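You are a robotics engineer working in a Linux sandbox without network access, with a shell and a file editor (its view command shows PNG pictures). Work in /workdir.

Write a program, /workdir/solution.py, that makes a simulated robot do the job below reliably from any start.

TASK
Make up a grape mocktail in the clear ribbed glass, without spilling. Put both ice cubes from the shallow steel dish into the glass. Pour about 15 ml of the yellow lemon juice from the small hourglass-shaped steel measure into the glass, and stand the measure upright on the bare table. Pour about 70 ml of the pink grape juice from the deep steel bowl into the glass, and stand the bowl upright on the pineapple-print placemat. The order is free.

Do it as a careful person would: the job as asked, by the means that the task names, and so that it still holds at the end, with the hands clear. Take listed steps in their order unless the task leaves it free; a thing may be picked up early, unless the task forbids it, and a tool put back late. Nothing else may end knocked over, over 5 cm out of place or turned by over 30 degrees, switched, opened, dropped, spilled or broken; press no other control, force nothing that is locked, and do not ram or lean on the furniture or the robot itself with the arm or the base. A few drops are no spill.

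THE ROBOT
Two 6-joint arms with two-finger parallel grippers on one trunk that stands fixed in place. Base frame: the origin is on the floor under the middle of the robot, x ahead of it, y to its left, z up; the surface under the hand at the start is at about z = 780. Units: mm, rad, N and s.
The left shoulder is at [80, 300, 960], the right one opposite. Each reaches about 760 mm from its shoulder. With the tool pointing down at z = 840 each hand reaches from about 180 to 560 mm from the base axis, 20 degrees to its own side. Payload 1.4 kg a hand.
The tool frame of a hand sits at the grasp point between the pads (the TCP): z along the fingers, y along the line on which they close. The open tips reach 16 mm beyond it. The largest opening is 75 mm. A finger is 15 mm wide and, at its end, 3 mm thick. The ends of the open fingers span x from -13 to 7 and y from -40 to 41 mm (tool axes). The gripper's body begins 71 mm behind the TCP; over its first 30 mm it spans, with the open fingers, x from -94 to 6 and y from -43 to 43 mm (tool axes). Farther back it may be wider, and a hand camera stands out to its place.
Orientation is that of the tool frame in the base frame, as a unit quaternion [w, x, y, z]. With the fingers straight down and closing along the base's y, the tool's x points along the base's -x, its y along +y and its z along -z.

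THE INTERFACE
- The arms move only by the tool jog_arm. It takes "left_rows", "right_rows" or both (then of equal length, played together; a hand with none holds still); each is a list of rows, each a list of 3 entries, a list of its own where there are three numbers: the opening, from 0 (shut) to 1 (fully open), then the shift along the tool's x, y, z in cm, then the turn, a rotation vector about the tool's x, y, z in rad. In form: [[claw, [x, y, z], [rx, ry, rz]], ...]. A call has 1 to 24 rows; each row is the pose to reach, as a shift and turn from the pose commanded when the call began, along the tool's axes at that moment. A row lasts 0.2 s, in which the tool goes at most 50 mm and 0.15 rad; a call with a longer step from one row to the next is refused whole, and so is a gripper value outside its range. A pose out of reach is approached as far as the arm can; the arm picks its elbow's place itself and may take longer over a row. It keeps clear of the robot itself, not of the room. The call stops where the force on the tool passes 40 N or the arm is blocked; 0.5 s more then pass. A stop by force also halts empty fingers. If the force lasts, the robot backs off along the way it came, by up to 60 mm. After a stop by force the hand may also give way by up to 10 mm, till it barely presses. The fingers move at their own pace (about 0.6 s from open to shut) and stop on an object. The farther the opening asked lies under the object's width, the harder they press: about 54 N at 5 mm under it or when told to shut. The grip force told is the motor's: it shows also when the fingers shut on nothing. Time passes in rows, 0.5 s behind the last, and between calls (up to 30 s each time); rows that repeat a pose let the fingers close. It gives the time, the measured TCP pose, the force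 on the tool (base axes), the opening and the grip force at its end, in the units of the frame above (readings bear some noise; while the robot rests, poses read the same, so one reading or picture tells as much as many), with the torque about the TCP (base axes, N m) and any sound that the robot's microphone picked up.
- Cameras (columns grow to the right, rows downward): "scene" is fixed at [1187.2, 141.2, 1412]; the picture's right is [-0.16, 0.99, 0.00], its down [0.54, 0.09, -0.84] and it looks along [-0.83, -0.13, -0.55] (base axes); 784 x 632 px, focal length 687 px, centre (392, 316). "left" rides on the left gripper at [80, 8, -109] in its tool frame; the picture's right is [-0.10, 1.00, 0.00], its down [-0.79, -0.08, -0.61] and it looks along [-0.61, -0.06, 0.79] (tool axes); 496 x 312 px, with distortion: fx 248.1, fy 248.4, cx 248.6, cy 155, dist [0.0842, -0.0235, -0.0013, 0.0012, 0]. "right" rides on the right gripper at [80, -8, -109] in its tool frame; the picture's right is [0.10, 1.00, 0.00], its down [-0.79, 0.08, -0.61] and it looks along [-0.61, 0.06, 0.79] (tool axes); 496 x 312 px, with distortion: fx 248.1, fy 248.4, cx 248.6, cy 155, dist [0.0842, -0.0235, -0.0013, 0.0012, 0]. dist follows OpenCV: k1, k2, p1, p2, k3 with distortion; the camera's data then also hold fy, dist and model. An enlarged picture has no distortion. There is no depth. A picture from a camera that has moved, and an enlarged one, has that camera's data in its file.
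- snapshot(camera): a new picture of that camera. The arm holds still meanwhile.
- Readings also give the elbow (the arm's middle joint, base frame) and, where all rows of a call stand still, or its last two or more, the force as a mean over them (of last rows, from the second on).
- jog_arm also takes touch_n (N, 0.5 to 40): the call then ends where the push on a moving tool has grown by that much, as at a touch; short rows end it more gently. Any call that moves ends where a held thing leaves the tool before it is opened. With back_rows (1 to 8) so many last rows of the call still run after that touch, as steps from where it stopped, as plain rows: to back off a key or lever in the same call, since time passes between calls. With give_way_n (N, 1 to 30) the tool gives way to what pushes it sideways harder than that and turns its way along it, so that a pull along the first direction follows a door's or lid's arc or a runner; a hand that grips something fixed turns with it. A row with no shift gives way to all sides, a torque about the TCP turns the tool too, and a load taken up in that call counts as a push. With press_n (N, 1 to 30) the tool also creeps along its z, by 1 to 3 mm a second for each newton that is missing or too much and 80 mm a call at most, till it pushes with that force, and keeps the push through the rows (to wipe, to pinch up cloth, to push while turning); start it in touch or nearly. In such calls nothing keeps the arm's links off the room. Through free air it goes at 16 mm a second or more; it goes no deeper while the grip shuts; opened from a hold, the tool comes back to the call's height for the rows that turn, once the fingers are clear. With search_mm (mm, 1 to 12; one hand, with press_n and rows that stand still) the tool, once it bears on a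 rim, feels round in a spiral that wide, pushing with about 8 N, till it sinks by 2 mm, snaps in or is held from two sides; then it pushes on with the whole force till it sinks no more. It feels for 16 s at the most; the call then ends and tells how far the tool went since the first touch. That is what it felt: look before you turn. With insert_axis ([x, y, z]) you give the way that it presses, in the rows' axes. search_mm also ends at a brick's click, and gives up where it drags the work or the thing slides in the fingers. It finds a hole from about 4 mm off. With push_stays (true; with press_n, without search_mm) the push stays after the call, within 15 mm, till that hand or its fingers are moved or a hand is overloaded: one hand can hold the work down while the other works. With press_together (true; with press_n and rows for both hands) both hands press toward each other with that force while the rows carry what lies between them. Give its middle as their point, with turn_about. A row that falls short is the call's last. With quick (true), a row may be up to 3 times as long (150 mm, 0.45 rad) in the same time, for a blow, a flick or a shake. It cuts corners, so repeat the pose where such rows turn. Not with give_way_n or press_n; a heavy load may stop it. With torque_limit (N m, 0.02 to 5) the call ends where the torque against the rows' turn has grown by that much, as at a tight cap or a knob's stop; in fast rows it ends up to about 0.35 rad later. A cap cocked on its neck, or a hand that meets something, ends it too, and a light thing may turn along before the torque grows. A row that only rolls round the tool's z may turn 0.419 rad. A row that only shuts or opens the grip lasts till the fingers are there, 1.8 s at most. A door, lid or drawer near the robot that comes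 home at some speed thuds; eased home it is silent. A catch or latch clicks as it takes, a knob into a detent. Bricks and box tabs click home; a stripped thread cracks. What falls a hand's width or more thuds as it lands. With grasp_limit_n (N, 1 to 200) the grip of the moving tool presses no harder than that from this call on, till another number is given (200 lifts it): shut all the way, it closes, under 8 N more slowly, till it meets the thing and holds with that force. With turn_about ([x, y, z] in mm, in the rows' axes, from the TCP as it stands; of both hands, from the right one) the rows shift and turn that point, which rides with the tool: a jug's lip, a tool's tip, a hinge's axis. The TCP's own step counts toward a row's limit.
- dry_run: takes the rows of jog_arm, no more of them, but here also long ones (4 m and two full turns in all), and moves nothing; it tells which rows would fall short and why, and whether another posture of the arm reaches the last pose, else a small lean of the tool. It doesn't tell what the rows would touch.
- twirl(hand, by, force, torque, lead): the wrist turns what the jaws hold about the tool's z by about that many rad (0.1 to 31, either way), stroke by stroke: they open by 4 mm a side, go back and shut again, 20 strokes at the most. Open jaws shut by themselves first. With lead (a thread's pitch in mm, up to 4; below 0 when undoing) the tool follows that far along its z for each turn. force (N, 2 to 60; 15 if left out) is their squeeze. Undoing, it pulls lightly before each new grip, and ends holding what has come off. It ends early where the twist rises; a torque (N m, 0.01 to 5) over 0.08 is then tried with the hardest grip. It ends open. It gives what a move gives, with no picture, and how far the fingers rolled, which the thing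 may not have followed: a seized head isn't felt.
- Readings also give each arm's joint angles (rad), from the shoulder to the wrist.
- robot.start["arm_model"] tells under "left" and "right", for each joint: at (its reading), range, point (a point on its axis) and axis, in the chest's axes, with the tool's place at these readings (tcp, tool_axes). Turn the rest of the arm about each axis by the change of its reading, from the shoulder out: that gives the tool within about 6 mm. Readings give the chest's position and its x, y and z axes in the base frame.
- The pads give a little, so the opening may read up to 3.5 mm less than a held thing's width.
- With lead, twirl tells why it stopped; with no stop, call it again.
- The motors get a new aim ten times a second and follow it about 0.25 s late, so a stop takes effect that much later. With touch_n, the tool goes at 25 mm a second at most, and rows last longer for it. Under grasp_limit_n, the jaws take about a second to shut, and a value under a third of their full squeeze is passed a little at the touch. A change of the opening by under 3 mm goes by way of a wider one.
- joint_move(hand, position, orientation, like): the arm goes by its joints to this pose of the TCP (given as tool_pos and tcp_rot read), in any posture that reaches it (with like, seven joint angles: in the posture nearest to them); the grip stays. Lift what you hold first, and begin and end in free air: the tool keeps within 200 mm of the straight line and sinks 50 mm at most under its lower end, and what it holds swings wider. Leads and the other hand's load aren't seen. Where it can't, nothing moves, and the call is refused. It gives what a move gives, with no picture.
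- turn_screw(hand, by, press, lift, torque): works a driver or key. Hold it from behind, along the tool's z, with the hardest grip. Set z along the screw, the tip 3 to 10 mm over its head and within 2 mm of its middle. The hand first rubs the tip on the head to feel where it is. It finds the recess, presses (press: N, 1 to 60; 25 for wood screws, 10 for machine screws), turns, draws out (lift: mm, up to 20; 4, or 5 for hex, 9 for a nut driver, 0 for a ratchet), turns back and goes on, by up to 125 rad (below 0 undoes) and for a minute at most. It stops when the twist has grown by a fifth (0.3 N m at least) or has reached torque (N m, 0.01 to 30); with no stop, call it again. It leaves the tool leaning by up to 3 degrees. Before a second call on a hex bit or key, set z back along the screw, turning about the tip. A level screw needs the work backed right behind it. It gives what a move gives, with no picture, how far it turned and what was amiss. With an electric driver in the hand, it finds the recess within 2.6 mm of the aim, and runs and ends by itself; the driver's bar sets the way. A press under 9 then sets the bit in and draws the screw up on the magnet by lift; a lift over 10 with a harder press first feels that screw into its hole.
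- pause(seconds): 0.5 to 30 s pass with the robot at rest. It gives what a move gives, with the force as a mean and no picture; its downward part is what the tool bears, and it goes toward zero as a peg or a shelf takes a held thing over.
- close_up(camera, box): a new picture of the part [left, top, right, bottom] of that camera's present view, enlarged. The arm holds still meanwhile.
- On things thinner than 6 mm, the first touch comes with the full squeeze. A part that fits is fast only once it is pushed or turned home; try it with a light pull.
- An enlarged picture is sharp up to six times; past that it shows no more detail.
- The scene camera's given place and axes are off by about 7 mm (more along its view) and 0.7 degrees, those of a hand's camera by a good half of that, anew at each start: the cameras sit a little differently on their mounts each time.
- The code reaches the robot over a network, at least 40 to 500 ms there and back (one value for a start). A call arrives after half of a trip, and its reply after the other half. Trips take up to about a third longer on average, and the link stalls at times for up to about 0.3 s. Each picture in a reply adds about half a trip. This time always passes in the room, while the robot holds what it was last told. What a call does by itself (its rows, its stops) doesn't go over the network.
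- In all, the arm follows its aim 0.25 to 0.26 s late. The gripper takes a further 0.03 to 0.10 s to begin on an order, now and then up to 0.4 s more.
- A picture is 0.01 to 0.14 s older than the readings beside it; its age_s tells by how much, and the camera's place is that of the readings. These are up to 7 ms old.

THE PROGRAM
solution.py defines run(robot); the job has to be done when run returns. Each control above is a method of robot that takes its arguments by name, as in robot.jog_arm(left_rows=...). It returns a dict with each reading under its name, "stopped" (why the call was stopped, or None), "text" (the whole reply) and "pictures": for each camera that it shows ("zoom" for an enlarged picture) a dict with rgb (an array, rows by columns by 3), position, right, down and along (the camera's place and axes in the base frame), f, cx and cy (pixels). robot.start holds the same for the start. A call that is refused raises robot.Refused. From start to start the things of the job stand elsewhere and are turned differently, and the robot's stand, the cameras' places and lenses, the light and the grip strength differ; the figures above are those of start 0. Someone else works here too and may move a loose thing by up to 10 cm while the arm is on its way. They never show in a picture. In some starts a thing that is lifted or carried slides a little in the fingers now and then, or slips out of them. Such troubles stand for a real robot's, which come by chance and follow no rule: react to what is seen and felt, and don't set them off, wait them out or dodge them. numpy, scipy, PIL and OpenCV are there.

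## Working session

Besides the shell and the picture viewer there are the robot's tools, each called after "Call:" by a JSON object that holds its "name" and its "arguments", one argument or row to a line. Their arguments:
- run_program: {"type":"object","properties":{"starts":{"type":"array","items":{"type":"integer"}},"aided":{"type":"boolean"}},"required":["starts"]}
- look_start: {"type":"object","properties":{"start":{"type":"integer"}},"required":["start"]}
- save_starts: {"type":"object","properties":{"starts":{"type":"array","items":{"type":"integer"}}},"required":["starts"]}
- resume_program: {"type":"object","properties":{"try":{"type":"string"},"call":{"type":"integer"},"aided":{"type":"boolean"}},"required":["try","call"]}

Start 0 reads:
clock: 0.0
left_tool_pos: [397.4, 300.4, 885.6]
left_tcp_rot: [0.001, 0.005, 1.0, 0.003]
left_wrist_force: [0.5, 0.9, -0.2]
left_torque: [0.01, -0.04, -0.06]
left_opening: 75.0
left_grasp_force: 0.1
left_joint angles: [0.003, 0.464, 0.0, 1.627, 1.047, 1.578, -0.005]
left_elbow: [198.0, 300.0, 1195.9]
right_tool_pos: [397.0, -297.4, 884.6]
right_tcp_rot: [0.0, -0.004, 1.0, 0.004]
right_wrist_force: [-0.3, -0.1, -0.6]
right_torque: [0.01, 0.0, 0.0]
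right_opening: 75.0
right_grasp_force: 0.1
right_joint angles: [0.003, 0.468, 0.0, 1.628, 1.045, 1.562, -0.003]
right_elbow: [199.0, -299.1, 1196.0]
chest position: [-0.0, 0.2, 960.0]
chest axes: [[1.0, 0.0, 0.0], [0.0, 1.0, 0.0], [0.0, 0.0, 1.0]]
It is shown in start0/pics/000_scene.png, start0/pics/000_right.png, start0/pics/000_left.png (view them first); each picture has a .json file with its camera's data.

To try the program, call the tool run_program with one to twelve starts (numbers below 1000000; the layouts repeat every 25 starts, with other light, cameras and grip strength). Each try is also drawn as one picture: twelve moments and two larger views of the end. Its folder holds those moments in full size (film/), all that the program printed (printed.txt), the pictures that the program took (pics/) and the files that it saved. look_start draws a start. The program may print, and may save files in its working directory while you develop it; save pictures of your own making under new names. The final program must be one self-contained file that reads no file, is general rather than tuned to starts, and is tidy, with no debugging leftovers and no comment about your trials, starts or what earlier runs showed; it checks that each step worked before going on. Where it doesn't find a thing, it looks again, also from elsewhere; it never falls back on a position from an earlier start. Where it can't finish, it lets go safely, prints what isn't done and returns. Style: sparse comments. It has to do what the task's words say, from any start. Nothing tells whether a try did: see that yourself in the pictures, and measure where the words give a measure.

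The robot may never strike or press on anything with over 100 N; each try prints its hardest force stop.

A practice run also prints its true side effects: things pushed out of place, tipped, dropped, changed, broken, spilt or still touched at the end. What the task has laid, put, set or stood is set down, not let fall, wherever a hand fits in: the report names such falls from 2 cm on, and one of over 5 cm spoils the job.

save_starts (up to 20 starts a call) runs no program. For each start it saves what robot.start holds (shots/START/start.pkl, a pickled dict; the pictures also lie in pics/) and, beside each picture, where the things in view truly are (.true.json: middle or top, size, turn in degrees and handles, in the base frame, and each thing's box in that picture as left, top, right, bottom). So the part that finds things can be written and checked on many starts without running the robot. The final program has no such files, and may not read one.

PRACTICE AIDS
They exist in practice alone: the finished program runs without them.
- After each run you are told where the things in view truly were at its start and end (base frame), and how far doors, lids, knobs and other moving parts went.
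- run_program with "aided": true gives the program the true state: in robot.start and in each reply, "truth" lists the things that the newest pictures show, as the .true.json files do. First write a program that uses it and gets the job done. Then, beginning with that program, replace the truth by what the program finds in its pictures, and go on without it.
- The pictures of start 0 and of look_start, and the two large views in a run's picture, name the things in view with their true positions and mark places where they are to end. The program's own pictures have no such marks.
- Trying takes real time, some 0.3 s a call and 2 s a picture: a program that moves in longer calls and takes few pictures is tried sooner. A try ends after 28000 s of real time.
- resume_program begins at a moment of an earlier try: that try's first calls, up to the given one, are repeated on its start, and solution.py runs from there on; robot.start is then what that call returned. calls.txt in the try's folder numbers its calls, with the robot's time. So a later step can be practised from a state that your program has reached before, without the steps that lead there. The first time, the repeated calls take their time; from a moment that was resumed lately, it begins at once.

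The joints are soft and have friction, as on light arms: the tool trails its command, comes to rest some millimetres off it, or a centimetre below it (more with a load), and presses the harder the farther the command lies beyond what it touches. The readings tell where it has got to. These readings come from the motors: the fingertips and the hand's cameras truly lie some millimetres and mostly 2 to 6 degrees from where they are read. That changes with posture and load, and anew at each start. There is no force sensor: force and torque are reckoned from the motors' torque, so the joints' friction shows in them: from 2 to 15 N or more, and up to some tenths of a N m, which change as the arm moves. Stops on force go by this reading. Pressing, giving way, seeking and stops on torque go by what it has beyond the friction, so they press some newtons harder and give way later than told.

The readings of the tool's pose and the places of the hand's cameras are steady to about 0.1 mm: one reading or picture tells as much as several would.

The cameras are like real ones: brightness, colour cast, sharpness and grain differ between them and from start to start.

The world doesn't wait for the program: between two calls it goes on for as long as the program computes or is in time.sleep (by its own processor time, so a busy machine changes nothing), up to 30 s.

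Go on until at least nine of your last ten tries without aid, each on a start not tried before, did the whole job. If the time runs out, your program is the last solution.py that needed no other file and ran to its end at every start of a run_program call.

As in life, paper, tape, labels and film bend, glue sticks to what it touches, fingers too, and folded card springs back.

```bash
cd /workdir; ls -laR . | head -50; cat start0/pics/*.json; nproc; python3 -c "import cv2, scipy, numpy; print(cv2.__version__, scipy.__version__, numpy.__version__)"; pip list 2>/dev/null
```

```text
.:
total 16
drwxr-xr-x  4 agent agent 4096 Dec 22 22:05 .
drwxr-xr-x 22 root  root  4096 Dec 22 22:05 ..
drwxr-xr-x  2 agent agent 4096 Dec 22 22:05 pics
drwxr-xr-x  3 agent agent 4096 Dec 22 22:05 start0

./pics:
total 8
drwxr-xr-x 2 agent agent 4096 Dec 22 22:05 .
drwxr-xr-x 4 agent agent 4096 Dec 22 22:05 ..

./start0:
total 12
drwxr-xr-x 3 agent agent 4096 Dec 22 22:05 .
drwxr-xr-x 4 agent agent 4096 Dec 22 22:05 ..
drwxr-xr-x 2 agent agent 4096 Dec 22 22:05 pics

./start0/pics:
total 1124
drwxr-xr-x 2 agent agent   4096 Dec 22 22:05 .
drwxr-xr-x 3 agent agent   4096 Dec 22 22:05 ..
-rw-r--r-- 1 agent agent    275 Jan  1  1970 000_left.json
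-rw-r--r-- 1 agent agent 195615 Jan  1  1970 000_left.png
-rw-r--r-- 1 agent agent    273 Jan  1  1970 000_right.json
-rw-r--r-- 1 agent agent 205245 Jan  1  1970 000_right.png
-rw-r--r-- 1 agent agent    194 Jan  1  1970 000_scene.json
-rw-r--r-- 1 agent agent 723291 Jan  1  1970 000_scene.png
{"position": [316.8, 308.2, 994.7], "right": [0.1072, 0.9942, 0.0066], "down": [0.7854, -0.0886, 0.6127], "along": [0.6097, -0.0605, -0.7904], "f": 248.1, "cx": 248.6, "cy": 155.0, "fy": 248.4, "dist": [0.0842, -0.0235, -0.0013, 0.0012, 0], "model": "radial", "age_s": 0.121}{"position": [317.1, -306.4, 995.0], "right": [-0.1039, 0.9945, 0.009], "down": [0.7871, 0.0766, 0.612], "along": [0.6079, 0.0707, -0.7908], "f": 248.1, "cx": 248.6, "cy": 155.0, "fy": 248.4, "dist": [0.0842, -0.0235, -0.0013, 0.0012, 0], "model": "radial", "age_s": 0.117}{"position": [1187.2, 141.2, 1412.0], "right": [-0.161, 0.987, 0.0], "down": [0.541, 0.0882, -0.8364], "along": [-0.8255, -0.1346, -0.5481], "f": 687.2, "cx": 392.0, "cy": 316.0, "age_s": 0.114}2
4.12.0 1.16.1 2.3.5
```

View /workdir/start0/pics/000_scene.png

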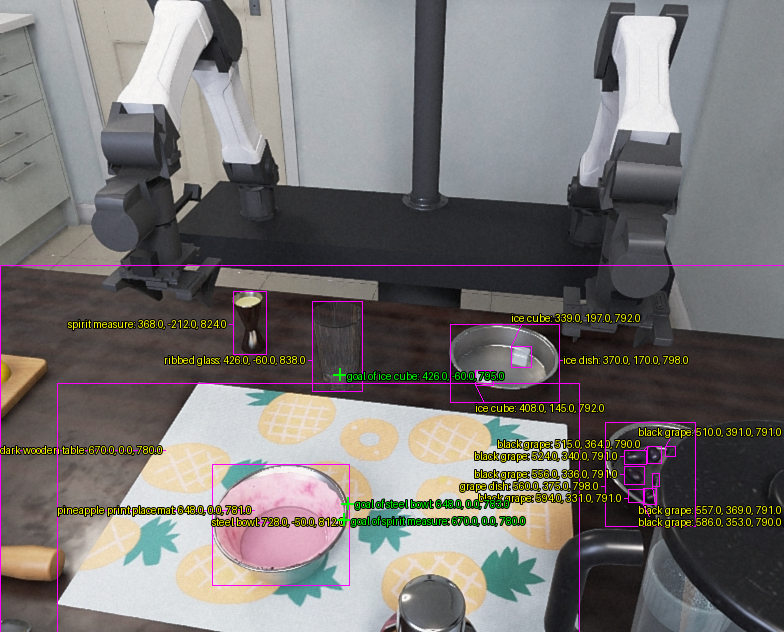

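View /workdir/start0/pics/000_right.png

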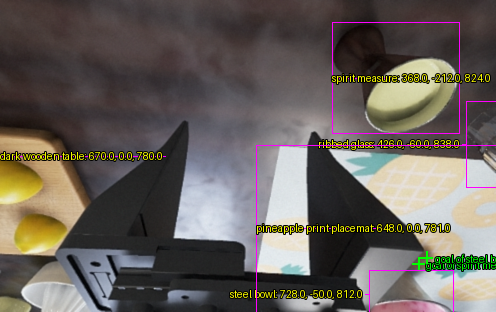

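View /workdir/start0/pics/000_left.png

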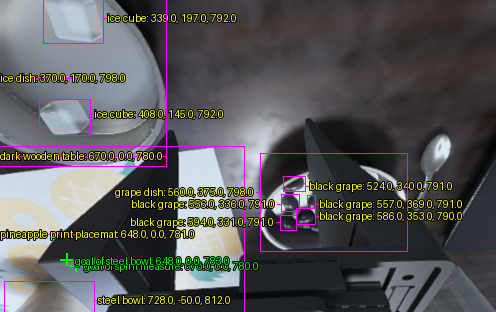

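Call:
{"name": "save_starts", "arguments": {
  "starts": [0,1,2,3,4,5,6,7,8,9,10,11,12,13,14,15,16,17,18,19]
}}

```text
shots/0: start.pkl, pics/000_scene.true.json, pics/000_right.true.json, pics/000_left.true.json
shots/1: start.pkl, pics/000_scene.true.json, pics/000_right.true.json, pics/000_left.true.json
shots/2: start.pkl, pics/000_scene.true.json, pics/000_right.true.json, pics/000_left.true.json
shots/3: start.pkl, pics/000_scene.true.json, pics/000_right.true.json, pics/000_left.true.json
shots/4: start.pkl, pics/000_scene.true.json, pics/000_right.true.json, pics/000_left.true.json
shots/5: start.pkl, pics/000_scene.true.json, pics/000_right.true.json, pics/000_left.true.json
shots/6: start.pkl, pics/000_scene.true.json, pics/000_right.true.json, pics/000_left.true.json
shots/7: start.pkl, pics/000_scene.true.json, pics/000_right.true.json, pics/000_left.true.json
shots/8: start.pkl, pics/000_scene.true.json, pics/000_right.true.json, pics/000_left.true.json
shots/9: start.pkl, pics/000_scene.true.json, pics/000_right.true.json, pics/000_left.true.json
shots/10: start.pkl, pics/000_scene.true.json, pics/000_right.true.json, pics/000_left.true.json
shots/11: start.pkl, pics/000_scene.true.json, pics/000_right.true.json, pics/000_left.true.json
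shots/12: start.pkl, pics/000_scene.true.json, pics/000_right.true.json, pics/000_left.true.json
shots/13: start.pkl, pics/000_scene.true.json, pics/000_right.true.json, pics/000_left.true.json
shots/14: start.pkl, pics/000_scene.true.json, pics/000_right.true.json, pics/000_left.true.json
shots/15: start.pkl, pics/000_scene.true.json, pics/000_right.true.json, pics/000_left.true.json
shots/16: start.pkl, pics/000_scene.true.json, pics/000_right.true.json, pics/000_left.true.json
shots/17: start.pkl, pics/000_scene.true.json, pics/000_right.true.json, pics/000_left.true.json
shots/18: start.pkl, pics/000_scene.true.json, pics/000_right.true.json, pics/000_left.true.json
shots/19: start.pkl, pics/000_scene.true.json, pics/000_right.true.json, pics/000_left.true.json
```

Call:
{"name": "save_starts", "arguments": {
  "starts": [20,21,22,23,24,25,26,27,28,29,30,31,32,33,34,35,36,37,38,39]
}}

```text
shots/20: start.pkl, pics/000_scene.true.json, pics/000_right.true.json, pics/000_left.true.json
shots/21: start.pkl, pics/000_scene.true.json, pics/000_right.true.json, pics/000_left.true.json
shots/22: start.pkl, pics/000_scene.true.json, pics/000_right.true.json, pics/000_left.true.json
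shots/23: start.pkl, pics/000_scene.true.json, pics/000_right.true.json, pics/000_left.true.json
shots/24: start.pkl, pics/000_scene.true.json, pics/000_right.true.json, pics/000_left.true.json
shots/25: start.pkl, pics/000_scene.true.json, pics/000_right.true.json, pics/000_left.true.json
shots/26: start.pkl, pics/000_scene.true.json, pics/000_right.true.json, pics/000_left.true.json
shots/27: start.pkl, pics/000_scene.true.json, pics/000_right.true.json, pics/000_left.true.json
shots/28: start.pkl, pics/000_scene.true.json, pics/000_right.true.json, pics/000_left.true.json
shots/29: start.pkl, pics/000_scene.true.json, pics/000_right.true.json, pics/000_left.true.json
shots/30: start.pkl, pics/000_scene.true.json, pics/000_right.true.json, pics/000_left.true.json
shots/31: start.pkl, pics/000_scene.true.json, pics/000_right.true.json, pics/000_left.true.json
shots/32: start.pkl, pics/000_scene.true.json, pics/000_right.true.json, pics/000_left.true.json
shots/33: start.pkl, pics/000_scene.true.json, pics/000_right.true.json, pics/000_left.true.json
shots/34: start.pkl, pics/000_scene.true.json, pics/000_right.true.json, pics/000_left.true.json
shots/35: start.pkl, pics/000_scene.true.json, pics/000_right.true.json, pics/000_left.true.json
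shots/36: start.pkl, pics/000_scene.true.json, pics/000_right.true.json, pics/000_left.true.json
shots/37: start.pkl, pics/000_scene.true.json, pics/000_right.true.json, pics/000_left.true.json
shots/38: start.pkl, pics/000_scene.true.json, pics/000_right.true.json, pics/000_left.true.json
shots/39: start.pkl, pics/000_scene.true.json, pics/000_right.true.json, pics/000_left.true.json
```

```bash
cd /workdir; mkdir -p dev view; cat > dev/list.py <<'E'
import json,pickle,glob,numpy as np
for s in range(0,28):
    T={}
    for c in ('scene','left','right'):
        for t in json.load(open(f'shots/{s}/pics/000_{c}.true.json'))['things']:
            T[(t['name'],tuple(t.get('centre',t.get('top'))))]=t
    d=pickle.load(open(f'shots/{s}/start.pkl','rb'))
    print('==',s,'chest',d['chest position'],d['chest axes'][0],'cam',d['pictures']['scene']['position'],d['pictures']['scene']['f'],d['left_tool_pos'],d['right_tool_pos'])
    for (n,c),t in sorted(T.items()):
        if 'black grape' in n: continue
        print('   ',n,c,t.get('size'),t.get('yaw'),t.get('corners',''))
E
python3 dev/list.py
python3 -c "
import cv2,numpy as np
for k in range(0,24,4):
    im=[cv2.imread(f'shots/{s}/pics/000_scene.png') for s in range(k,k+4)]
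    cv2.imwrite(f'view/sc{k}.png',np.vstack([np.hstack(im[:2]),np.hstack(im[2:])]))
"
```

```text
== 0 chest [-0.0, 0.2, 960.0] [1.0, 0.0, 0.0] cam [1187.2  141.2 1412. ] 687.2 [397.4, 300.4, 885.6] [397.0, -297.4, 884.6]
    dark wooden table (670.0, 0.0, 780.0) [1560.0, 900.0] -90.0 
    grape dish (560.0, 375.0, 798.0) [156.0, 154.0, 36.0] -90.0 
    ice cube (339.0, 197.0, 792.0) [24.0, 24.0, 21.0] -104.0 
    ice cube (408.0, 145.0, 792.0) [24.0, 24.0, 21.0] -3.0 
    ice dish (370.0, 170.0, 798.0) [156.0, 154.0, 36.0] -90.0 
    pineapple print placemat (648.0, 0.0, 781.0) None None [[828.0, -260.0, 781.0], [828.0, 260.0, 781.0], [468.0, 260.0, 781.0], [468.0, -260.0, 781.0]]
    ribbed glass (426.0, -60.0, 838.0) [68.0, 68.0, 115.0] -100.0 
    spirit measure (368.0, -212.0, 824.0) [44.0, 42.0, 88.0] -96.0 
    steel bowl (728.0, -50.0, 812.0) [140.0, 140.0, 62.0] 82.0 
== 1 chest [-0.1, -0.0, 959.8] [1.0, 0.0, 0.0] cam [1030.1  353.5 1607.6] 765.3 [397.7, 300.4, 885.6] [396.5, -300.9, 884.2]
    dark wooden table (720.0, -50.0, 780.0) [1560.0, 900.0] -90.0 
    grape dish (610.0, 325.0, 798.0) [156.0, 154.0, 36.0] -90.0 
    ice cube (389.0, 147.0, 792.0) [24.0, 24.0, 21.0] -104.0 
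    ice cube (458.0, 95.0, 792.0) [24.0, 24.0, 21.0] -3.0 
    ice dish (420.0, 120.0, 798.0) [156.0, 154.0, 36.0] -90.0 
    pineapple print placemat (698.0, -50.0, 781.0) None None [[878.0, -310.0, 781.0], [878.0, 210.0, 781.0], [518.0, 210.0, 781.0], [518.0, -310.0, 781.0]]
    ribbed glass (425.0, -120.0, 838.0) [68.0, 68.0, 115.0] -104.0 
    spirit measure (407.0, -205.0, 824.0) [44.0, 42.0, 88.0] 161.0 
    steel bowl (780.0, -54.0, 812.0) [140.0, 140.0, 62.0] -134.0 
== 2 chest [0.1, 0.1, 959.9] [1.0, 0.0, 0.0] cam [1131.2  572.7 1870.7] 868.2 [397.7, 297.7, 885.7] [397.6, -299.5, 884.5]
    dark wooden table (720.0, -50.0, 780.0) [1560.0, 900.0] -90.0 
    grape dish (610.0, 325.0, 798.0) [156.0, 154.0, 36.0] -90.0 
    ice cube (389.0, 147.0, 792.0) [24.0, 24.0, 21.0] -104.0 
    ice cube (458.0, 95.0, 792.0) [24.0, 24.0, 21.0] -3.0 
    ice dish (420.0, 120.0, 798.0) [156.0, 154.0, 36.0] -90.0 
    pineapple print placemat (698.0, -50.0, 781.0) None None [[878.0, -310.0, 781.0], [878.0, 210.0, 781.0], [518.0, 210.0, 781.0], [518.0, -310.0, 781.0]]
    ribbed glass (395.0, -97.0, 838.0) [68.0, 68.0, 115.0] 144.0 
    spirit measure (375.0, -303.0, 824.0) [44.0, 42.0, 88.0] 62.0 
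    steel bowl (736.0, -25.0, 812.0) [140.0, 140.0, 62.0] -121.0 
== 3 chest [-0.1, -0.1, 960.0] [1.0, 0.0, 0.0] cam [1155.7  567.5 1912.8] 868.2 [399.4, 302.5, 885.2] [393.9, -299.4, 884.5]
    dark wooden table (670.0, -100.0, 780.0) [1560.0, 900.0] -90.0 
    grape dish (560.0, 275.0, 798.0) [156.0, 154.0, 36.0] -90.0 
    ice cube (339.0, 97.0, 792.0) [24.0, 24.0, 21.0] -104.0 
    ice cube (408.0, 45.0, 792.0) [24.0, 24.0, 21.0] -3.0 
    pineapple print placemat (648.0, -100.0, 781.0) None None [[828.0, -360.0, 781.0], [828.0, 160.0, 781.0], [468.0, 160.0, 781.0], [468.0, -360.0, 781.0]]
    ribbed glass (398.0, -130.0, 838.0) [68.0, 68.0, 115.0] -140.0 
    spirit measure (305.0, -247.0, 824.0) [44.0, 42.0, 88.0] -161.0 
    steel bowl (741.0, -158.0, 812.0) [140.0, 140.0, 62.0] 151.0 
== 4 chest [-0.1, 0.0, 959.9] [1.0, 0.0, 0.0] cam [ 908.6 -413.6 1526.6] 811.6 [397.3, 300.4, 886.3] [398.0, -299.6, 885.6]
    dark wooden table (720.0, 50.0, 780.0) [1560.0, 900.0] -90.0 
    grape dish (610.0, 425.0, 798.0) [156.0, 154.0, 36.0] -90.0 
    ice cube (389.0, 247.0, 792.0) [24.0, 24.0, 21.0] -104.0 
    ice cube (458.0, 195.0, 792.0) [24.0, 24.0, 21.0] -3.0 
    ice dish (420.0, 220.0, 798.0) [156.0, 154.0, 36.0] -90.0 
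    pineapple print placemat (698.0, 50.0, 781.0) None None [[878.0, -210.0, 781.0], [878.0, 310.0, 781.0], [518.0, 310.0, 781.0], [518.0, -210.0, 781.0]]
    ribbed glass (428.0, 83.0, 838.0) [68.0, 68.0, 115.0] -66.0 
    spirit measure (303.0, -164.0, 824.0) [44.0, 42.0, 88.0] -66.0 
    steel bowl (635.0, 159.0, 812.0) [140.0, 140.0, 62.0] -39.0 
== 5 chest [-0.1, 0.2, 959.9] [1.0, 0.0, 0.0] cam [1203.8  -62.1 1417.7] 627.6 [397.3, 298.4, 885.3] [399.1, -300.8, 883.9]
    dark wooden table (720.0, 150.0, 780.0) [1560.0, 900.0] -90.0 
    ice cube (389.0, 347.0, 792.0) [24.0, 24.0, 21.0] -104.0 
    ice cube (458.0, 295.0, 792.0) [24.0, 24.0, 21.0] -3.0 
    ice dish (420.0, 320.0, 798.0) [156.0, 154.0, 36.0] -90.0 
    lemon half (575.0, -395.0, 813.0) [52.0, 49.0, 33.0] -90.0 
    lemon half (610.0, -465.0, 811.0) [55.0, 52.0, 30.0] 10.0 
    lemon half (665.0, -400.0, 814.0) [51.0, 48.0, 37.0] -40.0 
    pineapple print placemat (698.0, 150.0, 781.0) None None [[878.0, -110.0, 781.0], [878.0, 410.0, 781.0], [518.0, 410.0, 781.0], [518.0, -110.0, 781.0]]
    ribbed glass (358.0, 170.0, 838.0) [68.0, 68.0, 115.0] -152.0 
    spirit measure (308.0, -100.0, 824.0) [44.0, 42.0, 88.0] 17.0 
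    steel bowl (736.0, 15.0, 812.0) [140.0, 140.0, 62.0] -77.0 
    wooden board (630.0, -480.0, 788.0) [280.0, 220.0, 16.0] -90.0 
== 6 chest [0.0, -0.1, 959.9] [1.0, 0.0, 0.0] cam [ 709.9 -407.2 1679.3] 722.3 [398.6, 302.4, 884.3] [397.6, -299.6, 883.5]
    dark wooden table (670.0, 200.0, 780.0) [1560.0, 900.0] -90.0 
    ice cube (339.0, 397.0, 792.0) [24.0, 24.0, 21.0] -104.0 
    ice cube (408.0, 345.0, 792.0) [24.0, 24.0, 21.0] -3.0 
    ice dish (370.0, 370.0, 798.0) [156.0, 154.0, 36.0] -90.0 
    lemon half (525.0, -345.0, 813.0) [52.0, 49.0, 33.0] -90.0 
    mint sprig (514.0, -506.0, 799.0) [51.0, 45.0, 8.0] -105.0 
    mint sprig (580.0, -511.0, 799.0) [51.0, 45.0, 8.0] -80.0 
    pineapple print placemat (648.0, 200.0, 781.0) None None [[828.0, -60.0, 781.0], [828.0, 460.0, 781.0], [468.0, 460.0, 781.0], [468.0, -60.0, 781.0]]
    ribbed glass (315.0, 188.0, 838.0) [68.0, 68.0, 115.0] -45.0 
    spirit measure (239.0, -37.0, 824.0) [44.0, 42.0, 88.0] 71.0 
    steel bowl (684.0, 158.0, 812.0) [140.0, 140.0, 62.0] 129.0 
    wooden board (580.0, -430.0, 788.0) [280.0, 220.0, 16.0] -90.0 
== 7 chest [0.1, -0.0, 960.2] [1.0, 0.0, 0.0] cam [ 734.6 -411.2 1652.2] 677.6 [397.5, 299.7, 884.7] [395.8, -302.0, 884.3]
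    dark wooden table (720.0, -50.0, 780.0) [1560.0, 900.0] -90.0 
    grape dish (610.0, 325.0, 798.0) [156.0, 154.0, 36.0] -90.0 
    ice cube (389.0, 147.0, 792.0) [24.0, 24.0, 21.0] -104.0 
    ice cube (458.0, 95.0, 792.0) [24.0, 24.0, 21.0] -3.0 
    ice dish (420.0, 120.0, 798.0) [156.0, 154.0, 36.0] -90.0 
    pineapple print placemat (698.0, -50.0, 781.0) None None [[878.0, -310.0, 781.0], [878.0, 210.0, 781.0], [518.0, 210.0, 781.0], [518.0, -310.0, 781.0]]
    ribbed glass (409.0, -108.0, 838.0) [68.0, 68.0, 115.0] -79.0 
    spirit measure (485.0, -209.0, 824.0) [44.0, 42.0, 88.0] 116.0 
    steel bowl (654.0, -70.0, 812.0) [140.0, 140.0, 62.0] 156.0 
== 8 chest [0.1, -0.2, 960.0] [1.0, 0.0, 0.0] cam [1051.   -83.2 1539. ] 638.0 [399.8, 298.3, 886.7] [398.3, -302.1, 885.6]
    dark wooden table (670.0, -50.0, 780.0) [1560.0, 900.0] -90.0 
    grape dish (560.0, 325.0, 798.0) [156.0, 154.0, 36.0] -90.0 
    ice cube (339.0, 147.0, 792.0) [24.0, 24.0, 21.0] -104.0 
    ice cube (408.0, 95.0, 792.0) [24.0, 24.0, 21.0] -3.0 
    pineapple print placemat (648.0, -50.0, 781.0) None None [[828.0, -310.0, 781.0], [828.0, 210.0, 781.0], [468.0, 210.0, 781.0], [468.0, -310.0, 781.0]]
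    ribbed glass (396.0, -190.0, 838.0) [68.0, 68.0, 115.0] -52.0 
    spirit measure (414.0, -367.0, 824.0) [44.0, 42.0, 88.0] -162.0 
    steel bowl (650.0, 79.0, 812.0) [140.0, 140.0, 62.0] 97.0 
== 9 chest [-0.0, 0.1, 960.0] [1.0, 0.0, 0.0] cam [ 968.3 -439.3 1477.5] 726.8 [397.4, 298.6, 885.5] [398.3, -299.6, 884.4]
    dark wooden table (720.0, -50.0, 780.0) [1560.0, 900.0] -90.0 
    grape dish (610.0, 325.0, 798.0) [156.0, 154.0, 36.0] -90.0 
    ice cube (389.0, 147.0, 792.0) [24.0, 24.0, 21.0] -104.0 
    ice cube (458.0, 95.0, 792.0) [24.0, 24.0, 21.0] -3.0 
    ice dish (420.0, 120.0, 798.0) [156.0, 154.0, 36.0] -90.0 
    pineapple print placemat (698.0, -50.0, 781.0) None None [[878.0, -310.0, 781.0], [878.0, 210.0, 781.0], [518.0, 210.0, 781.0], [518.0, -310.0, 781.0]]
    ribbed glass (388.0, -141.0, 838.0) [68.0, 68.0, 115.0] -57.0 
    spirit measure (516.0, -348.0, 824.0) [44.0, 42.0, 88.0] 2.0 
    steel bowl (647.0, 38.0, 812.0) [140.0, 140.0, 62.0] 38.0 
== 10 chest [0.1, 0.1, 960.1] [1.0, 0.0, 0.0] cam [ 660.8  502.5 1726.1] 868.2 [396.9, 302.8, 884.9] [307.9, -299.7, 883.4]
    dark wooden table (720.0, -50.0, 780.0) [1560.0, 900.0] -90.0 
    grape dish (610.0, 325.0, 798.0) [156.0, 154.0, 36.0] -90.0 
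    ice cube (389.0, 147.0, 792.0) [24.0, 24.0, 21.0] -104.0 
    ice cube (458.0, 95.0, 792.0) [24.0, 24.0, 21.0] -3.0 
    ice dish (420.0, 120.0, 798.0) [156.0, 154.0, 36.0] -90.0 
    pineapple print placemat (698.0, -50.0, 781.0) None None [[878.0, -310.0, 781.0], [878.0, 210.0, 781.0], [518.0, 210.0, 781.0], [518.0, -310.0, 781.0]]
    ribbed glass (374.0, -122.0, 838.0) [68.0, 68.0, 115.0] -9.0 
    spirit measure (379.0, -274.0, 824.0) [44.0, 42.0, 88.0] -12.0 
    steel bowl (728.0, -177.0, 812.0) [140.0, 140.0, 62.0] 170.0 
== 11 chest [0.1, -0.2, 960.0] [1.0, 0.0, 0.0] cam [1096.5 -404.  1465.5] 730.1 [397.8, 298.1, 886.1] [398.2, -300.9, 884.6]
    dark wooden table (670.0, 0.0, 780.0) [1560.0, 900.0] -90.0 
    grape dish (560.0, 375.0, 798.0) [156.0, 154.0, 36.0] -90.0 
    ice cube (339.0, 197.0, 792.0) [24.0, 24.0, 21.0] -104.0 
    ice cube (408.0, 145.0, 792.0) [24.0, 24.0, 21.0] -3.0 
    ice dish (370.0, 170.0, 798.0) [156.0, 154.0, 36.0] -90.0 
    pineapple print placemat (648.0, 0.0, 781.0) None None [[828.0, -260.0, 781.0], [828.0, 260.0, 781.0], [468.0, 260.0, 781.0], [468.0, -260.0, 781.0]]
    ribbed glass (401.0, -112.0, 838.0) [68.0, 68.0, 115.0] -57.0 
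    spirit measure (419.0, -298.0, 824.0) [44.0, 42.0, 88.0] 6.0 
    steel bowl (765.0, 78.0, 812.0) [140.0, 140.0, 62.0] -87.0 
== 12 chest [0.2, -0.0, 960.0] [1.0, 0.0, 0.0] cam [ 794.1 -643.1 1987.1] 868.2 [398.0, 302.9, 885.2] [397.5, -302.9, 884.4]
    dark wooden table (720.0, -50.0, 780.0) [1560.0, 900.0] -90.0 
    grape dish (610.0, 325.0, 798.0) [156.0, 154.0, 36.0] -90.0 
    ice cube (389.0, 147.0, 792.0) [24.0, 24.0, 21.0] -104.0 
    ice cube (458.0, 95.0, 792.0) [24.0, 24.0, 21.0] -3.0 
    ice dish (420.0, 120.0, 798.0) [156.0, 154.0, 36.0] -90.0 
    pineapple print placemat (698.0, -50.0, 781.0) None None [[878.0, -310.0, 781.0], [878.0, 210.0, 781.0], [518.0, 210.0, 781.0], [518.0, -310.0, 781.0]]
    ribbed glass (400.0, -41.0, 838.0) [68.0, 68.0, 115.0] 125.0 
    spirit measure (479.0, -172.0, 824.0) [44.0, 42.0, 88.0] -126.0 
    steel bowl (684.0, -154.0, 812.0) [140.0, 140.0, 62.0] 110.0 
== 13 chest [0.1, 0.2, 960.0] [1.0, 0.0, 0.0] cam [ 969.3  -61.7 1654.7] 643.2 [397.3, 299.7, 883.5] [397.9, -297.5, 884.9]
    bar spoon (781.0, -371.0, 784.0) [290.0, 24.0, 7.0] -135.0 
    dark wooden table (757.0, -120.0, 780.0) [1560.0, 900.0] -135.0 
    ice cube (661.0, 253.0, 792.0) [24.0, 24.0, 21.0] -149.0 
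    ice cube (674.0, 168.0, 792.0) [24.0, 24.0, 21.0] -48.0 
    ice dish (665.0, 212.0, 798.0) [156.0, 154.0, 36.0] -135.0 
    left table drawer (790.0, 285.0, 679.0) None None 
    lemon half (244.0, -477.0, 811.0) [55.0, 52.0, 30.0] -35.0 
    lemon half (329.0, -470.0, 814.0) [51.0, 48.0, 37.0] -85.0 
    pineapple print placemat (741.0, -105.0, 781.0) None None [[684.0, -416.0, 781.0], [1052.0, -48.0, 781.0], [798.0, 206.0, 781.0], [430.0, -161.0, 781.0]]
    ribbed glass (514.0, 117.0, 838.0) [68.0, 68.0, 115.0] 79.0 
    right table drawer (351.0, -153.0, 679.0) None None 
    spirit measure (443.0, -35.0, 824.0) [44.0, 42.0, 88.0] 109.0 
    steel bowl (631.0, -123.0, 812.0) [140.0, 140.0, 62.0] 56.0 
    wooden board (247.0, -502.0, 788.0) [280.0, 220.0, 16.0] -135.0 
    wooden muddler (583.0, -481.0, 796.0) [206.0, 34.0, 32.0] -131.0 
== 14 chest [-0.0, 0.1, 959.9] [1.0, 0.0, 0.0] cam [1446.5   30.3 1643.1] 868.2 [396.6, 299.7, 885.4] [398.6, -302.6, 884.6]
    dark wooden table (720.0, -150.0, 780.0) [1560.0, 900.0] -90.0 
    grape dish (610.0, 225.0, 798.0) [156.0, 154.0, 36.0] -90.0 
    ice cube (389.0, 47.0, 792.0) [24.0, 24.0, 21.0] -104.0 
    ice cube (458.0, -5.0, 792.0) [24.0, 24.0, 21.0] -3.0 
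    kitchen scale tare button (544.0, 415.0, 799.0) None None 
    pineapple print placemat (698.0, -150.0, 781.0) None None [[878.0, -410.0, 781.0], [878.0, 110.0, 781.0], [518.0, 110.0, 781.0], [518.0, -410.0, 781.0]]
    ribbed glass (366.0, -195.0, 838.0) [68.0, 68.0, 115.0] 168.0 
    spirit measure (424.0, -412.0, 824.0) [44.0, 42.0, 88.0] -36.0 
    steel bowl (694.0, -16.0, 812.0) [140.0, 140.0, 62.0] 108.0 
    sugar spoon (608.0, 338.0, 784.0) [146.0, 25.0, 14.0] 2.0 
== 15 chest [0.0, 0.1, 960.0] [1.0, 0.0, 0.0] cam [  79.5 -381.3 1679.5] 815.2 [397.6, 300.3, 885.7] [398.5, -300.4, 884.3]
    dark wooden table (720.0, 50.0, 780.0) [1560.0, 900.0] -90.0 
    grape dish (610.0, 425.0, 798.0) [156.0, 154.0, 36.0] -90.0 
    ice cube (389.0, 247.0, 792.0) [24.0, 24.0, 21.0] -104.0 
    ice cube (458.0, 195.0, 792.0) [24.0, 24.0, 21.0] -3.0 
    ice dish (420.0, 220.0, 798.0) [156.0, 154.0, 36.0] -90.0 
    left table drawer (457.0, 360.0, 679.0) None None 
    lemon half (575.0, -495.0, 813.0) [52.0, 49.0, 33.0] -90.0 
    pineapple print placemat (698.0, 50.0, 781.0) None None [[878.0, -210.0, 781.0], [878.0, 310.0, 781.0], [518.0, 310.0, 781.0], [518.0, -210.0, 781.0]]
    ribbed glass (410.0, 61.0, 838.0) [68.0, 68.0, 115.0] -2.0 
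    spirit measure (328.0, -111.0, 824.0) [44.0, 42.0, 88.0] 32.0 
    steel bowl (622.0, -80.0, 812.0) [140.0, 140.0, 62.0] 149.0 
== 16 chest [0.0, 0.2, 959.9] [1.0, 0.0, 0.0] cam [ 130.3 -944.7 1718.9] 750.6 [398.3, 298.6, 885.1] [397.9, -300.5, 874.5]
    dark wooden table (474.0, -474.0, 780.0) [1560.0, 900.0] -135.0 
    grape dish (661.0, -131.0, 798.0) [156.0, 154.0, 36.0] -135.0 
    ice cube (379.0, -101.0, 792.0) [24.0, 24.0, 21.0] -149.0 
    ice cube (391.0, -186.0, 792.0) [24.0, 24.0, 21.0] -48.0 
    ice dish (382.0, -141.0, 798.0) [156.0, 154.0, 36.0] -135.0 
    left table drawer (507.0, -68.0, 679.0) None None 
    pineapple print placemat (458.0, -458.0, 781.0) None None [[402.0, -769.0, 781.0], [769.0, -402.0, 781.0], [515.0, -147.0, 781.0], [147.0, -515.0, 781.0]]
    ribbed glass (206.0, -234.0, 838.0) [68.0, 68.0, 115.0] -88.0 
    spirit measure (16.0, -500.0, 824.0) [44.0, 42.0, 88.0] 58.0 
    steel bowl (595.0, -421.0, 812.0) [140.0, 140.0, 62.0] 52.0 
== 17 chest [0.2, 0.1, 960.0] [1.0, 0.0, 0.0] cam [ 697.   443.1 1698. ] 772.2 [397.2, 298.8, 885.0] [396.7, -302.0, 884.3]
    dark wooden table (670.0, -100.0, 780.0) [1560.0, 900.0] -90.0 
    grape dish (560.0, 275.0, 798.0) [156.0, 154.0, 36.0] -90.0 
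    ice cube (339.0, 97.0, 792.0) [24.0, 24.0, 21.0] -104.0 
    ice cube (408.0, 45.0, 792.0) [24.0, 24.0, 21.0] -3.0 
    pineapple print placemat (648.0, -100.0, 781.0) None None [[828.0, -360.0, 781.0], [828.0, 160.0, 781.0], [468.0, 160.0, 781.0], [468.0, -360.0, 781.0]]
    ribbed glass (404.0, -105.0, 838.0) [68.0, 68.0, 115.0] 12.0 
    spirit measure (307.0, -169.0, 824.0) [44.0, 42.0, 88.0] -159.0 
    steel bowl (719.0, -81.0, 812.0) [140.0, 140.0, 62.0] 89.0 
== 18 chest [-0.0, -0.1, 960.0] [1.0, 0.0, 0.0] cam [1132.4  -75.9 1551.2] 601.5 [396.6, 299.5, 885.0] [398.2, -300.7, 884.1]
    dark wooden table (770.0, 0.0, 780.0) [1560.0, 900.0] -90.0 
    grape dish (660.0, 375.0, 798.0) [156.0, 154.0, 36.0] -90.0 
    ice cube (439.0, 197.0, 792.0) [24.0, 24.0, 21.0] -104.0 
    ice cube (508.0, 145.0, 792.0) [24.0, 24.0, 21.0] -3.0 
    ice dish (470.0, 170.0, 798.0) [156.0, 154.0, 36.0] -90.0 
    pineapple print placemat (748.0, 0.0, 781.0) None None [[928.0, -260.0, 781.0], [928.0, 260.0, 781.0], [568.0, 260.0, 781.0], [568.0, -260.0, 781.0]]
    ribbed glass (473.0, 36.0, 838.0) [68.0, 68.0, 115.0] 8.0 
    spirit measure (373.0, -180.0, 824.0) [44.0, 42.0, 88.0] -89.0 
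    steel bowl (753.0, -28.0, 812.0) [140.0, 140.0, 62.0] 20.0 
== 19 chest [-0.1, -0.1, 959.9] [1.0, 0.0, 0.0] cam [ 232.1  452.2 1719.7] 731.5 [396.4, 299.6, 887.7] [308.4, -300.0, 884.0]
    dark wooden table (720.0, -150.0, 780.0) [1560.0, 900.0] -90.0 
    grape dish (610.0, 225.0, 798.0) [156.0, 154.0, 36.0] -90.0 
    ice cube (389.0, 47.0, 792.0) [24.0, 24.0, 21.0] -104.0 
    ice cube (458.0, -5.0, 792.0) [24.0, 24.0, 21.0] -3.0 
    pineapple print placemat (698.0, -150.0, 781.0) None None [[878.0, -410.0, 781.0], [878.0, 110.0, 781.0], [518.0, 110.0, 781.0], [518.0, -410.0, 781.0]]
    ribbed glass (355.0, -119.0, 838.0) [68.0, 68.0, 115.0] 154.0 
    spirit measure (424.0, -267.0, 824.0) [44.0, 42.0, 88.0] -65.0 
    steel bowl (745.0, -102.0, 812.0) [140.0, 140.0, 62.0] 16.0 
    sugar spoon (608.0, 338.0, 784.0) [146.0, 25.0, 14.0] 2.0 
== 20 chest [-0.1, 0.0, 960.0] [1.0, 0.0, 0.0] cam [1275.3   53.1 1868.1] 851.0 [396.7, 302.3, 884.9] [397.2, -299.4, 884.4]
    dark wooden table (720.0, -50.0, 780.0) [1560.0, 900.0] -90.0 
    grape dish (610.0, 325.0, 798.0) [156.0, 154.0, 36.0] -90.0 
    ice cube (389.0, 147.0, 792.0) [24.0, 24.0, 21.0] -104.0 
    ice cube (458.0, 95.0, 792.0) [24.0, 24.0, 21.0] -3.0 
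    ice dish (420.0, 120.0, 798.0) [156.0, 154.0, 36.0] -90.0 
    pineapple print placemat (698.0, -50.0, 781.0) None None [[878.0, -310.0, 781.0], [878.0, 210.0, 781.0], [518.0, 210.0, 781.0], [518.0, -310.0, 781.0]]
    ribbed glass (360.0, -141.0, 838.0) [68.0, 68.0, 115.0] 117.0 
    spirit measure (453.0, -385.0, 824.0) [44.0, 42.0, 88.0] 44.0 
    steel bowl (710.0, -87.0, 812.0) [140.0, 140.0, 62.0] -30.0 
== 21 chest [0.1, 0.1, 959.9] [1.0, 0.0, 0.0] cam [1267.6  218.7 1941. ] 868.2 [396.7, 300.5, 885.1] [396.9, -299.9, 884.4]
    dark wooden table (720.0, -150.0, 780.0) [1560.0, 900.0] -90.0 
    grape dish (610.0, 225.0, 798.0) [156.0, 154.0, 36.0] -90.0 
    ice cube (389.0, 47.0, 792.0) [24.0, 24.0, 21.0] -104.0 
    ice cube (458.0, -5.0, 792.0) [24.0, 24.0, 21.0] -3.0 
    kitchen scale tare button (544.0, 415.0, 799.0) None None 
    pineapple print placemat (698.0, -150.0, 781.0) None None [[878.0, -410.0, 781.0], [878.0, 110.0, 781.0], [518.0, 110.0, 781.0], [518.0, -410.0, 781.0]]
    ribbed glass (336.0, -155.0, 838.0) [68.0, 68.0, 115.0] 84.0 
    spirit measure (442.0, -242.0, 824.0) [44.0, 42.0, 88.0] 33.0 
    steel bowl (674.0, -209.0, 812.0) [140.0, 140.0, 62.0] -52.0 
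    sugar spoon (608.0, 338.0, 784.0) [146.0, 25.0, 14.0] 2.0 
== 22 chest [-0.0, 0.0, 960.0] [1.0, 0.0, 0.0] cam [ 837.   526.8 1660.9] 722.8 [397.7, 297.5, 885.6] [396.8, -299.5, 883.9]
    dark wooden table (720.0, 150.0, 780.0) [1560.0, 900.0] -90.0 
    grape dish (610.0, 525.0, 798.0) [156.0, 154.0, 36.0] -90.0 
    ice cube (389.0, 347.0, 792.0) [24.0, 24.0, 21.0] -104.0 
    ice cube (458.0, 295.0, 792.0) [24.0, 24.0, 21.0] -3.0 
    ice dish (420.0, 320.0, 798.0) [156.0, 154.0, 36.0] -90.0 
    lemon half (575.0, -395.0, 813.0) [52.0, 49.0, 33.0] -90.0 
    lemon half (610.0, -465.0, 811.0) [55.0, 52.0, 30.0] 10.0 
    lemon half (665.0, -400.0, 814.0) [51.0, 48.0, 37.0] -40.0 
    mint sprig (564.0, -556.0, 799.0) [51.0, 45.0, 8.0] -105.0 
    pineapple print placemat (698.0, 150.0, 781.0) None None [[878.0, -110.0, 781.0], [878.0, 410.0, 781.0], [518.0, 410.0, 781.0], [518.0, -110.0, 781.0]]
    ribbed glass (381.0, 140.0, 838.0) [68.0, 68.0, 115.0] 156.0 
    spirit measure (347.0, -129.0, 824.0) [44.0, 42.0, 88.0] -126.0 
    steel bowl (782.0, 163.0, 812.0) [140.0, 140.0, 62.0] -154.0 
    wooden board (630.0, -480.0, 788.0) [280.0, 220.0, 16.0] -90.0 
== 23 chest [-0.1, 0.1, 960.0] [1.0, 0.0, 0.0] cam [ 907.   519.4 1724.6] 807.1 [289.6, 572.4, 889.3] [397.7, -301.9, 884.6]
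    dark wooden table (770.0, 100.0, 780.0) [1560.0, 900.0] -90.0 
    grape dish (660.0, 475.0, 798.0) [156.0, 154.0, 36.0] -90.0 
    ice cube (439.0, 297.0, 792.0) [24.0, 24.0, 21.0] -104.0 
    ice cube (508.0, 245.0, 792.0) [24.0, 24.0, 21.0] -3.0 
    ice dish (470.0, 270.0, 798.0) [156.0, 154.0, 36.0] -90.0 
    left table drawer (507.0, 410.0, 679.0) None None 
    lemon half (625.0, -445.0, 813.0) [52.0, 49.0, 33.0] -90.0 
    lemon half (660.0, -515.0, 811.0) [55.0, 52.0, 30.0] 10.0 
    lemon half (715.0, -450.0, 814.0) [51.0, 48.0, 37.0] -40.0 
    mint sprig (614.0, -606.0, 799.0) [51.0, 45.0, 8.0] -105.0 
    pineapple print placemat (748.0, 100.0, 781.0) None None [[928.0, -160.0, 781.0], [928.0, 360.0, 781.0], [568.0, 360.0, 781.0], [568.0, -160.0, 781.0]]
    ribbed glass (414.0, 59.0, 838.0) [68.0, 68.0, 115.0] 170.0 
    spirit measure (490.0, -173.0, 824.0) [44.0, 42.0, 88.0] 54.0 
    steel bowl (647.0, 47.0, 812.0) [140.0, 140.0, 62.0] 46.0 
    wooden board (680.0, -530.0, 788.0) [280.0, 220.0, 16.0] -90.0 
== 24 chest [0.0, -0.1, 960.0] [1.0, 0.0, 0.0] cam [ 705.5  409.8 1679.3] 724.7 [398.4, 302.9, 886.0] [307.1, -302.7, 884.6]
    dark wooden table (720.0, -50.0, 780.0) [1560.0, 900.0] -90.0 
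    grape dish (610.0, 325.0, 798.0) [156.0, 154.0, 36.0] -90.0 
    ice cube (389.0, 147.0, 792.0) [24.0, 24.0, 21.0] -104.0 
    ice cube (458.0, 95.0, 792.0) [24.0, 24.0, 21.0] -3.0 
    ice dish (420.0, 120.0, 798.0) [156.0, 154.0, 36.0] -90.0 
    pineapple print placemat (698.0, -50.0, 781.0) None None [[878.0, -310.0, 781.0], [878.0, 210.0, 781.0], [518.0, 210.0, 781.0], [518.0, -310.0, 781.0]]
    ribbed glass (388.0, -106.0, 838.0) [68.0, 68.0, 115.0] -98.0 
    spirit measure (397.0, -240.0, 824.0) [44.0, 42.0, 88.0] -28.0 
    steel bowl (692.0, 84.0, 812.0) [140.0, 140.0, 62.0] 11.0 
== 25 chest [-0.2, 0.1, 959.9] [1.0, 0.0, 0.0] cam [ 899.3  337.4 1648.7] 770.2 [397.3, 300.5, 885.2] [396.8, -297.8, 884.1]
    dark wooden table (670.0, 0.0, 780.0) [1560.0, 900.0] -90.0 
    grape dish (560.0, 375.0, 798.0) [156.0, 154.0, 36.0] -90.0 
    ice cube (339.0, 197.0, 792.0) [24.0, 24.0, 21.0] -104.0 
    ice cube (408.0, 145.0, 792.0) [24.0, 24.0, 21.0] -3.0 
    ice dish (370.0, 170.0, 798.0) [156.0, 154.0, 36.0] -90.0 
    pineapple print placemat (648.0, 0.0, 781.0) None None [[828.0, -260.0, 781.0], [828.0, 260.0, 781.0], [468.0, 260.0, 781.0], [468.0, -260.0, 781.0]]
    ribbed glass (426.0, -60.0, 838.0) [68.0, 68.0, 115.0] -100.0 
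    spirit measure (368.0, -212.0, 824.0) [44.0, 42.0, 88.0] -96.0 
    steel bowl (728.0, -50.0, 812.0) [140.0, 140.0, 62.0] 82.0 
== 26 chest [-0.1, 0.2, 960.1] [1.0, 0.0, 0.0] cam [ 985.2  218.9 1701.5] 668.1 [397.4, 301.2, 884.7] [396.4, -300.9, 884.1]
    dark wooden table (720.0, -50.0, 780.0) [1560.0, 900.0] -90.0 
    grape dish (610.0, 325.0, 798.0) [156.0, 154.0, 36.0] -90.0 
    ice cube (389.0, 147.0, 792.0) [24.0, 24.0, 21.0] -104.0 
    ice cube (458.0, 95.0, 792.0) [24.0, 24.0, 21.0] -3.0 
    ice dish (420.0, 120.0, 798.0) [156.0, 154.0, 36.0] -90.0 
    pineapple print placemat (698.0, -50.0, 781.0) None None [[878.0, -310.0, 781.0], [878.0, 210.0, 781.0], [518.0, 210.0, 781.0], [518.0, -310.0, 781.0]]
    ribbed glass (425.0, -120.0, 838.0) [68.0, 68.0, 115.0] -104.0 
    spirit measure (407.0, -205.0, 824.0) [44.0, 42.0, 88.0] 161.0 
    steel bowl (780.0, -54.0, 812.0) [140.0, 140.0, 62.0] -134.0 
== 27 chest [0.1, -0.2, 960.0] [1.0, 0.0, 0.0] cam [ 324.5 -867.9 1885.3] 868.2 [398.1, 300.0, 885.6] [397.6, -299.5, 884.6]
    dark wooden table (720.0, -50.0, 780.0) [1560.0, 900.0] -90.0 
    grape dish (610.0, 325.0, 798.0) [156.0, 154.0, 36.0] -90.0 
    ice cube (389.0, 147.0, 792.0) [24.0, 24.0, 21.0] -104.0 
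    ice cube (458.0, 95.0, 792.0) [24.0, 24.0, 21.0] -3.0 
    ice dish (420.0, 120.0, 798.0) [156.0, 154.0, 36.0] -90.0 
    pineapple print placemat (698.0, -50.0, 781.0) None None [[878.0, -310.0, 781.0], [878.0, 210.0, 781.0], [518.0, 210.0, 781.0], [518.0, -310.0, 781.0]]
    ribbed glass (395.0, -97.0, 838.0) [68.0, 68.0, 115.0] 144.0 
    spirit measure (375.0, -303.0, 824.0) [44.0, 42.0, 88.0] 62.0 
    steel bowl (736.0, -25.0, 812.0) [140.0, 140.0, 62.0] -121.0 
```

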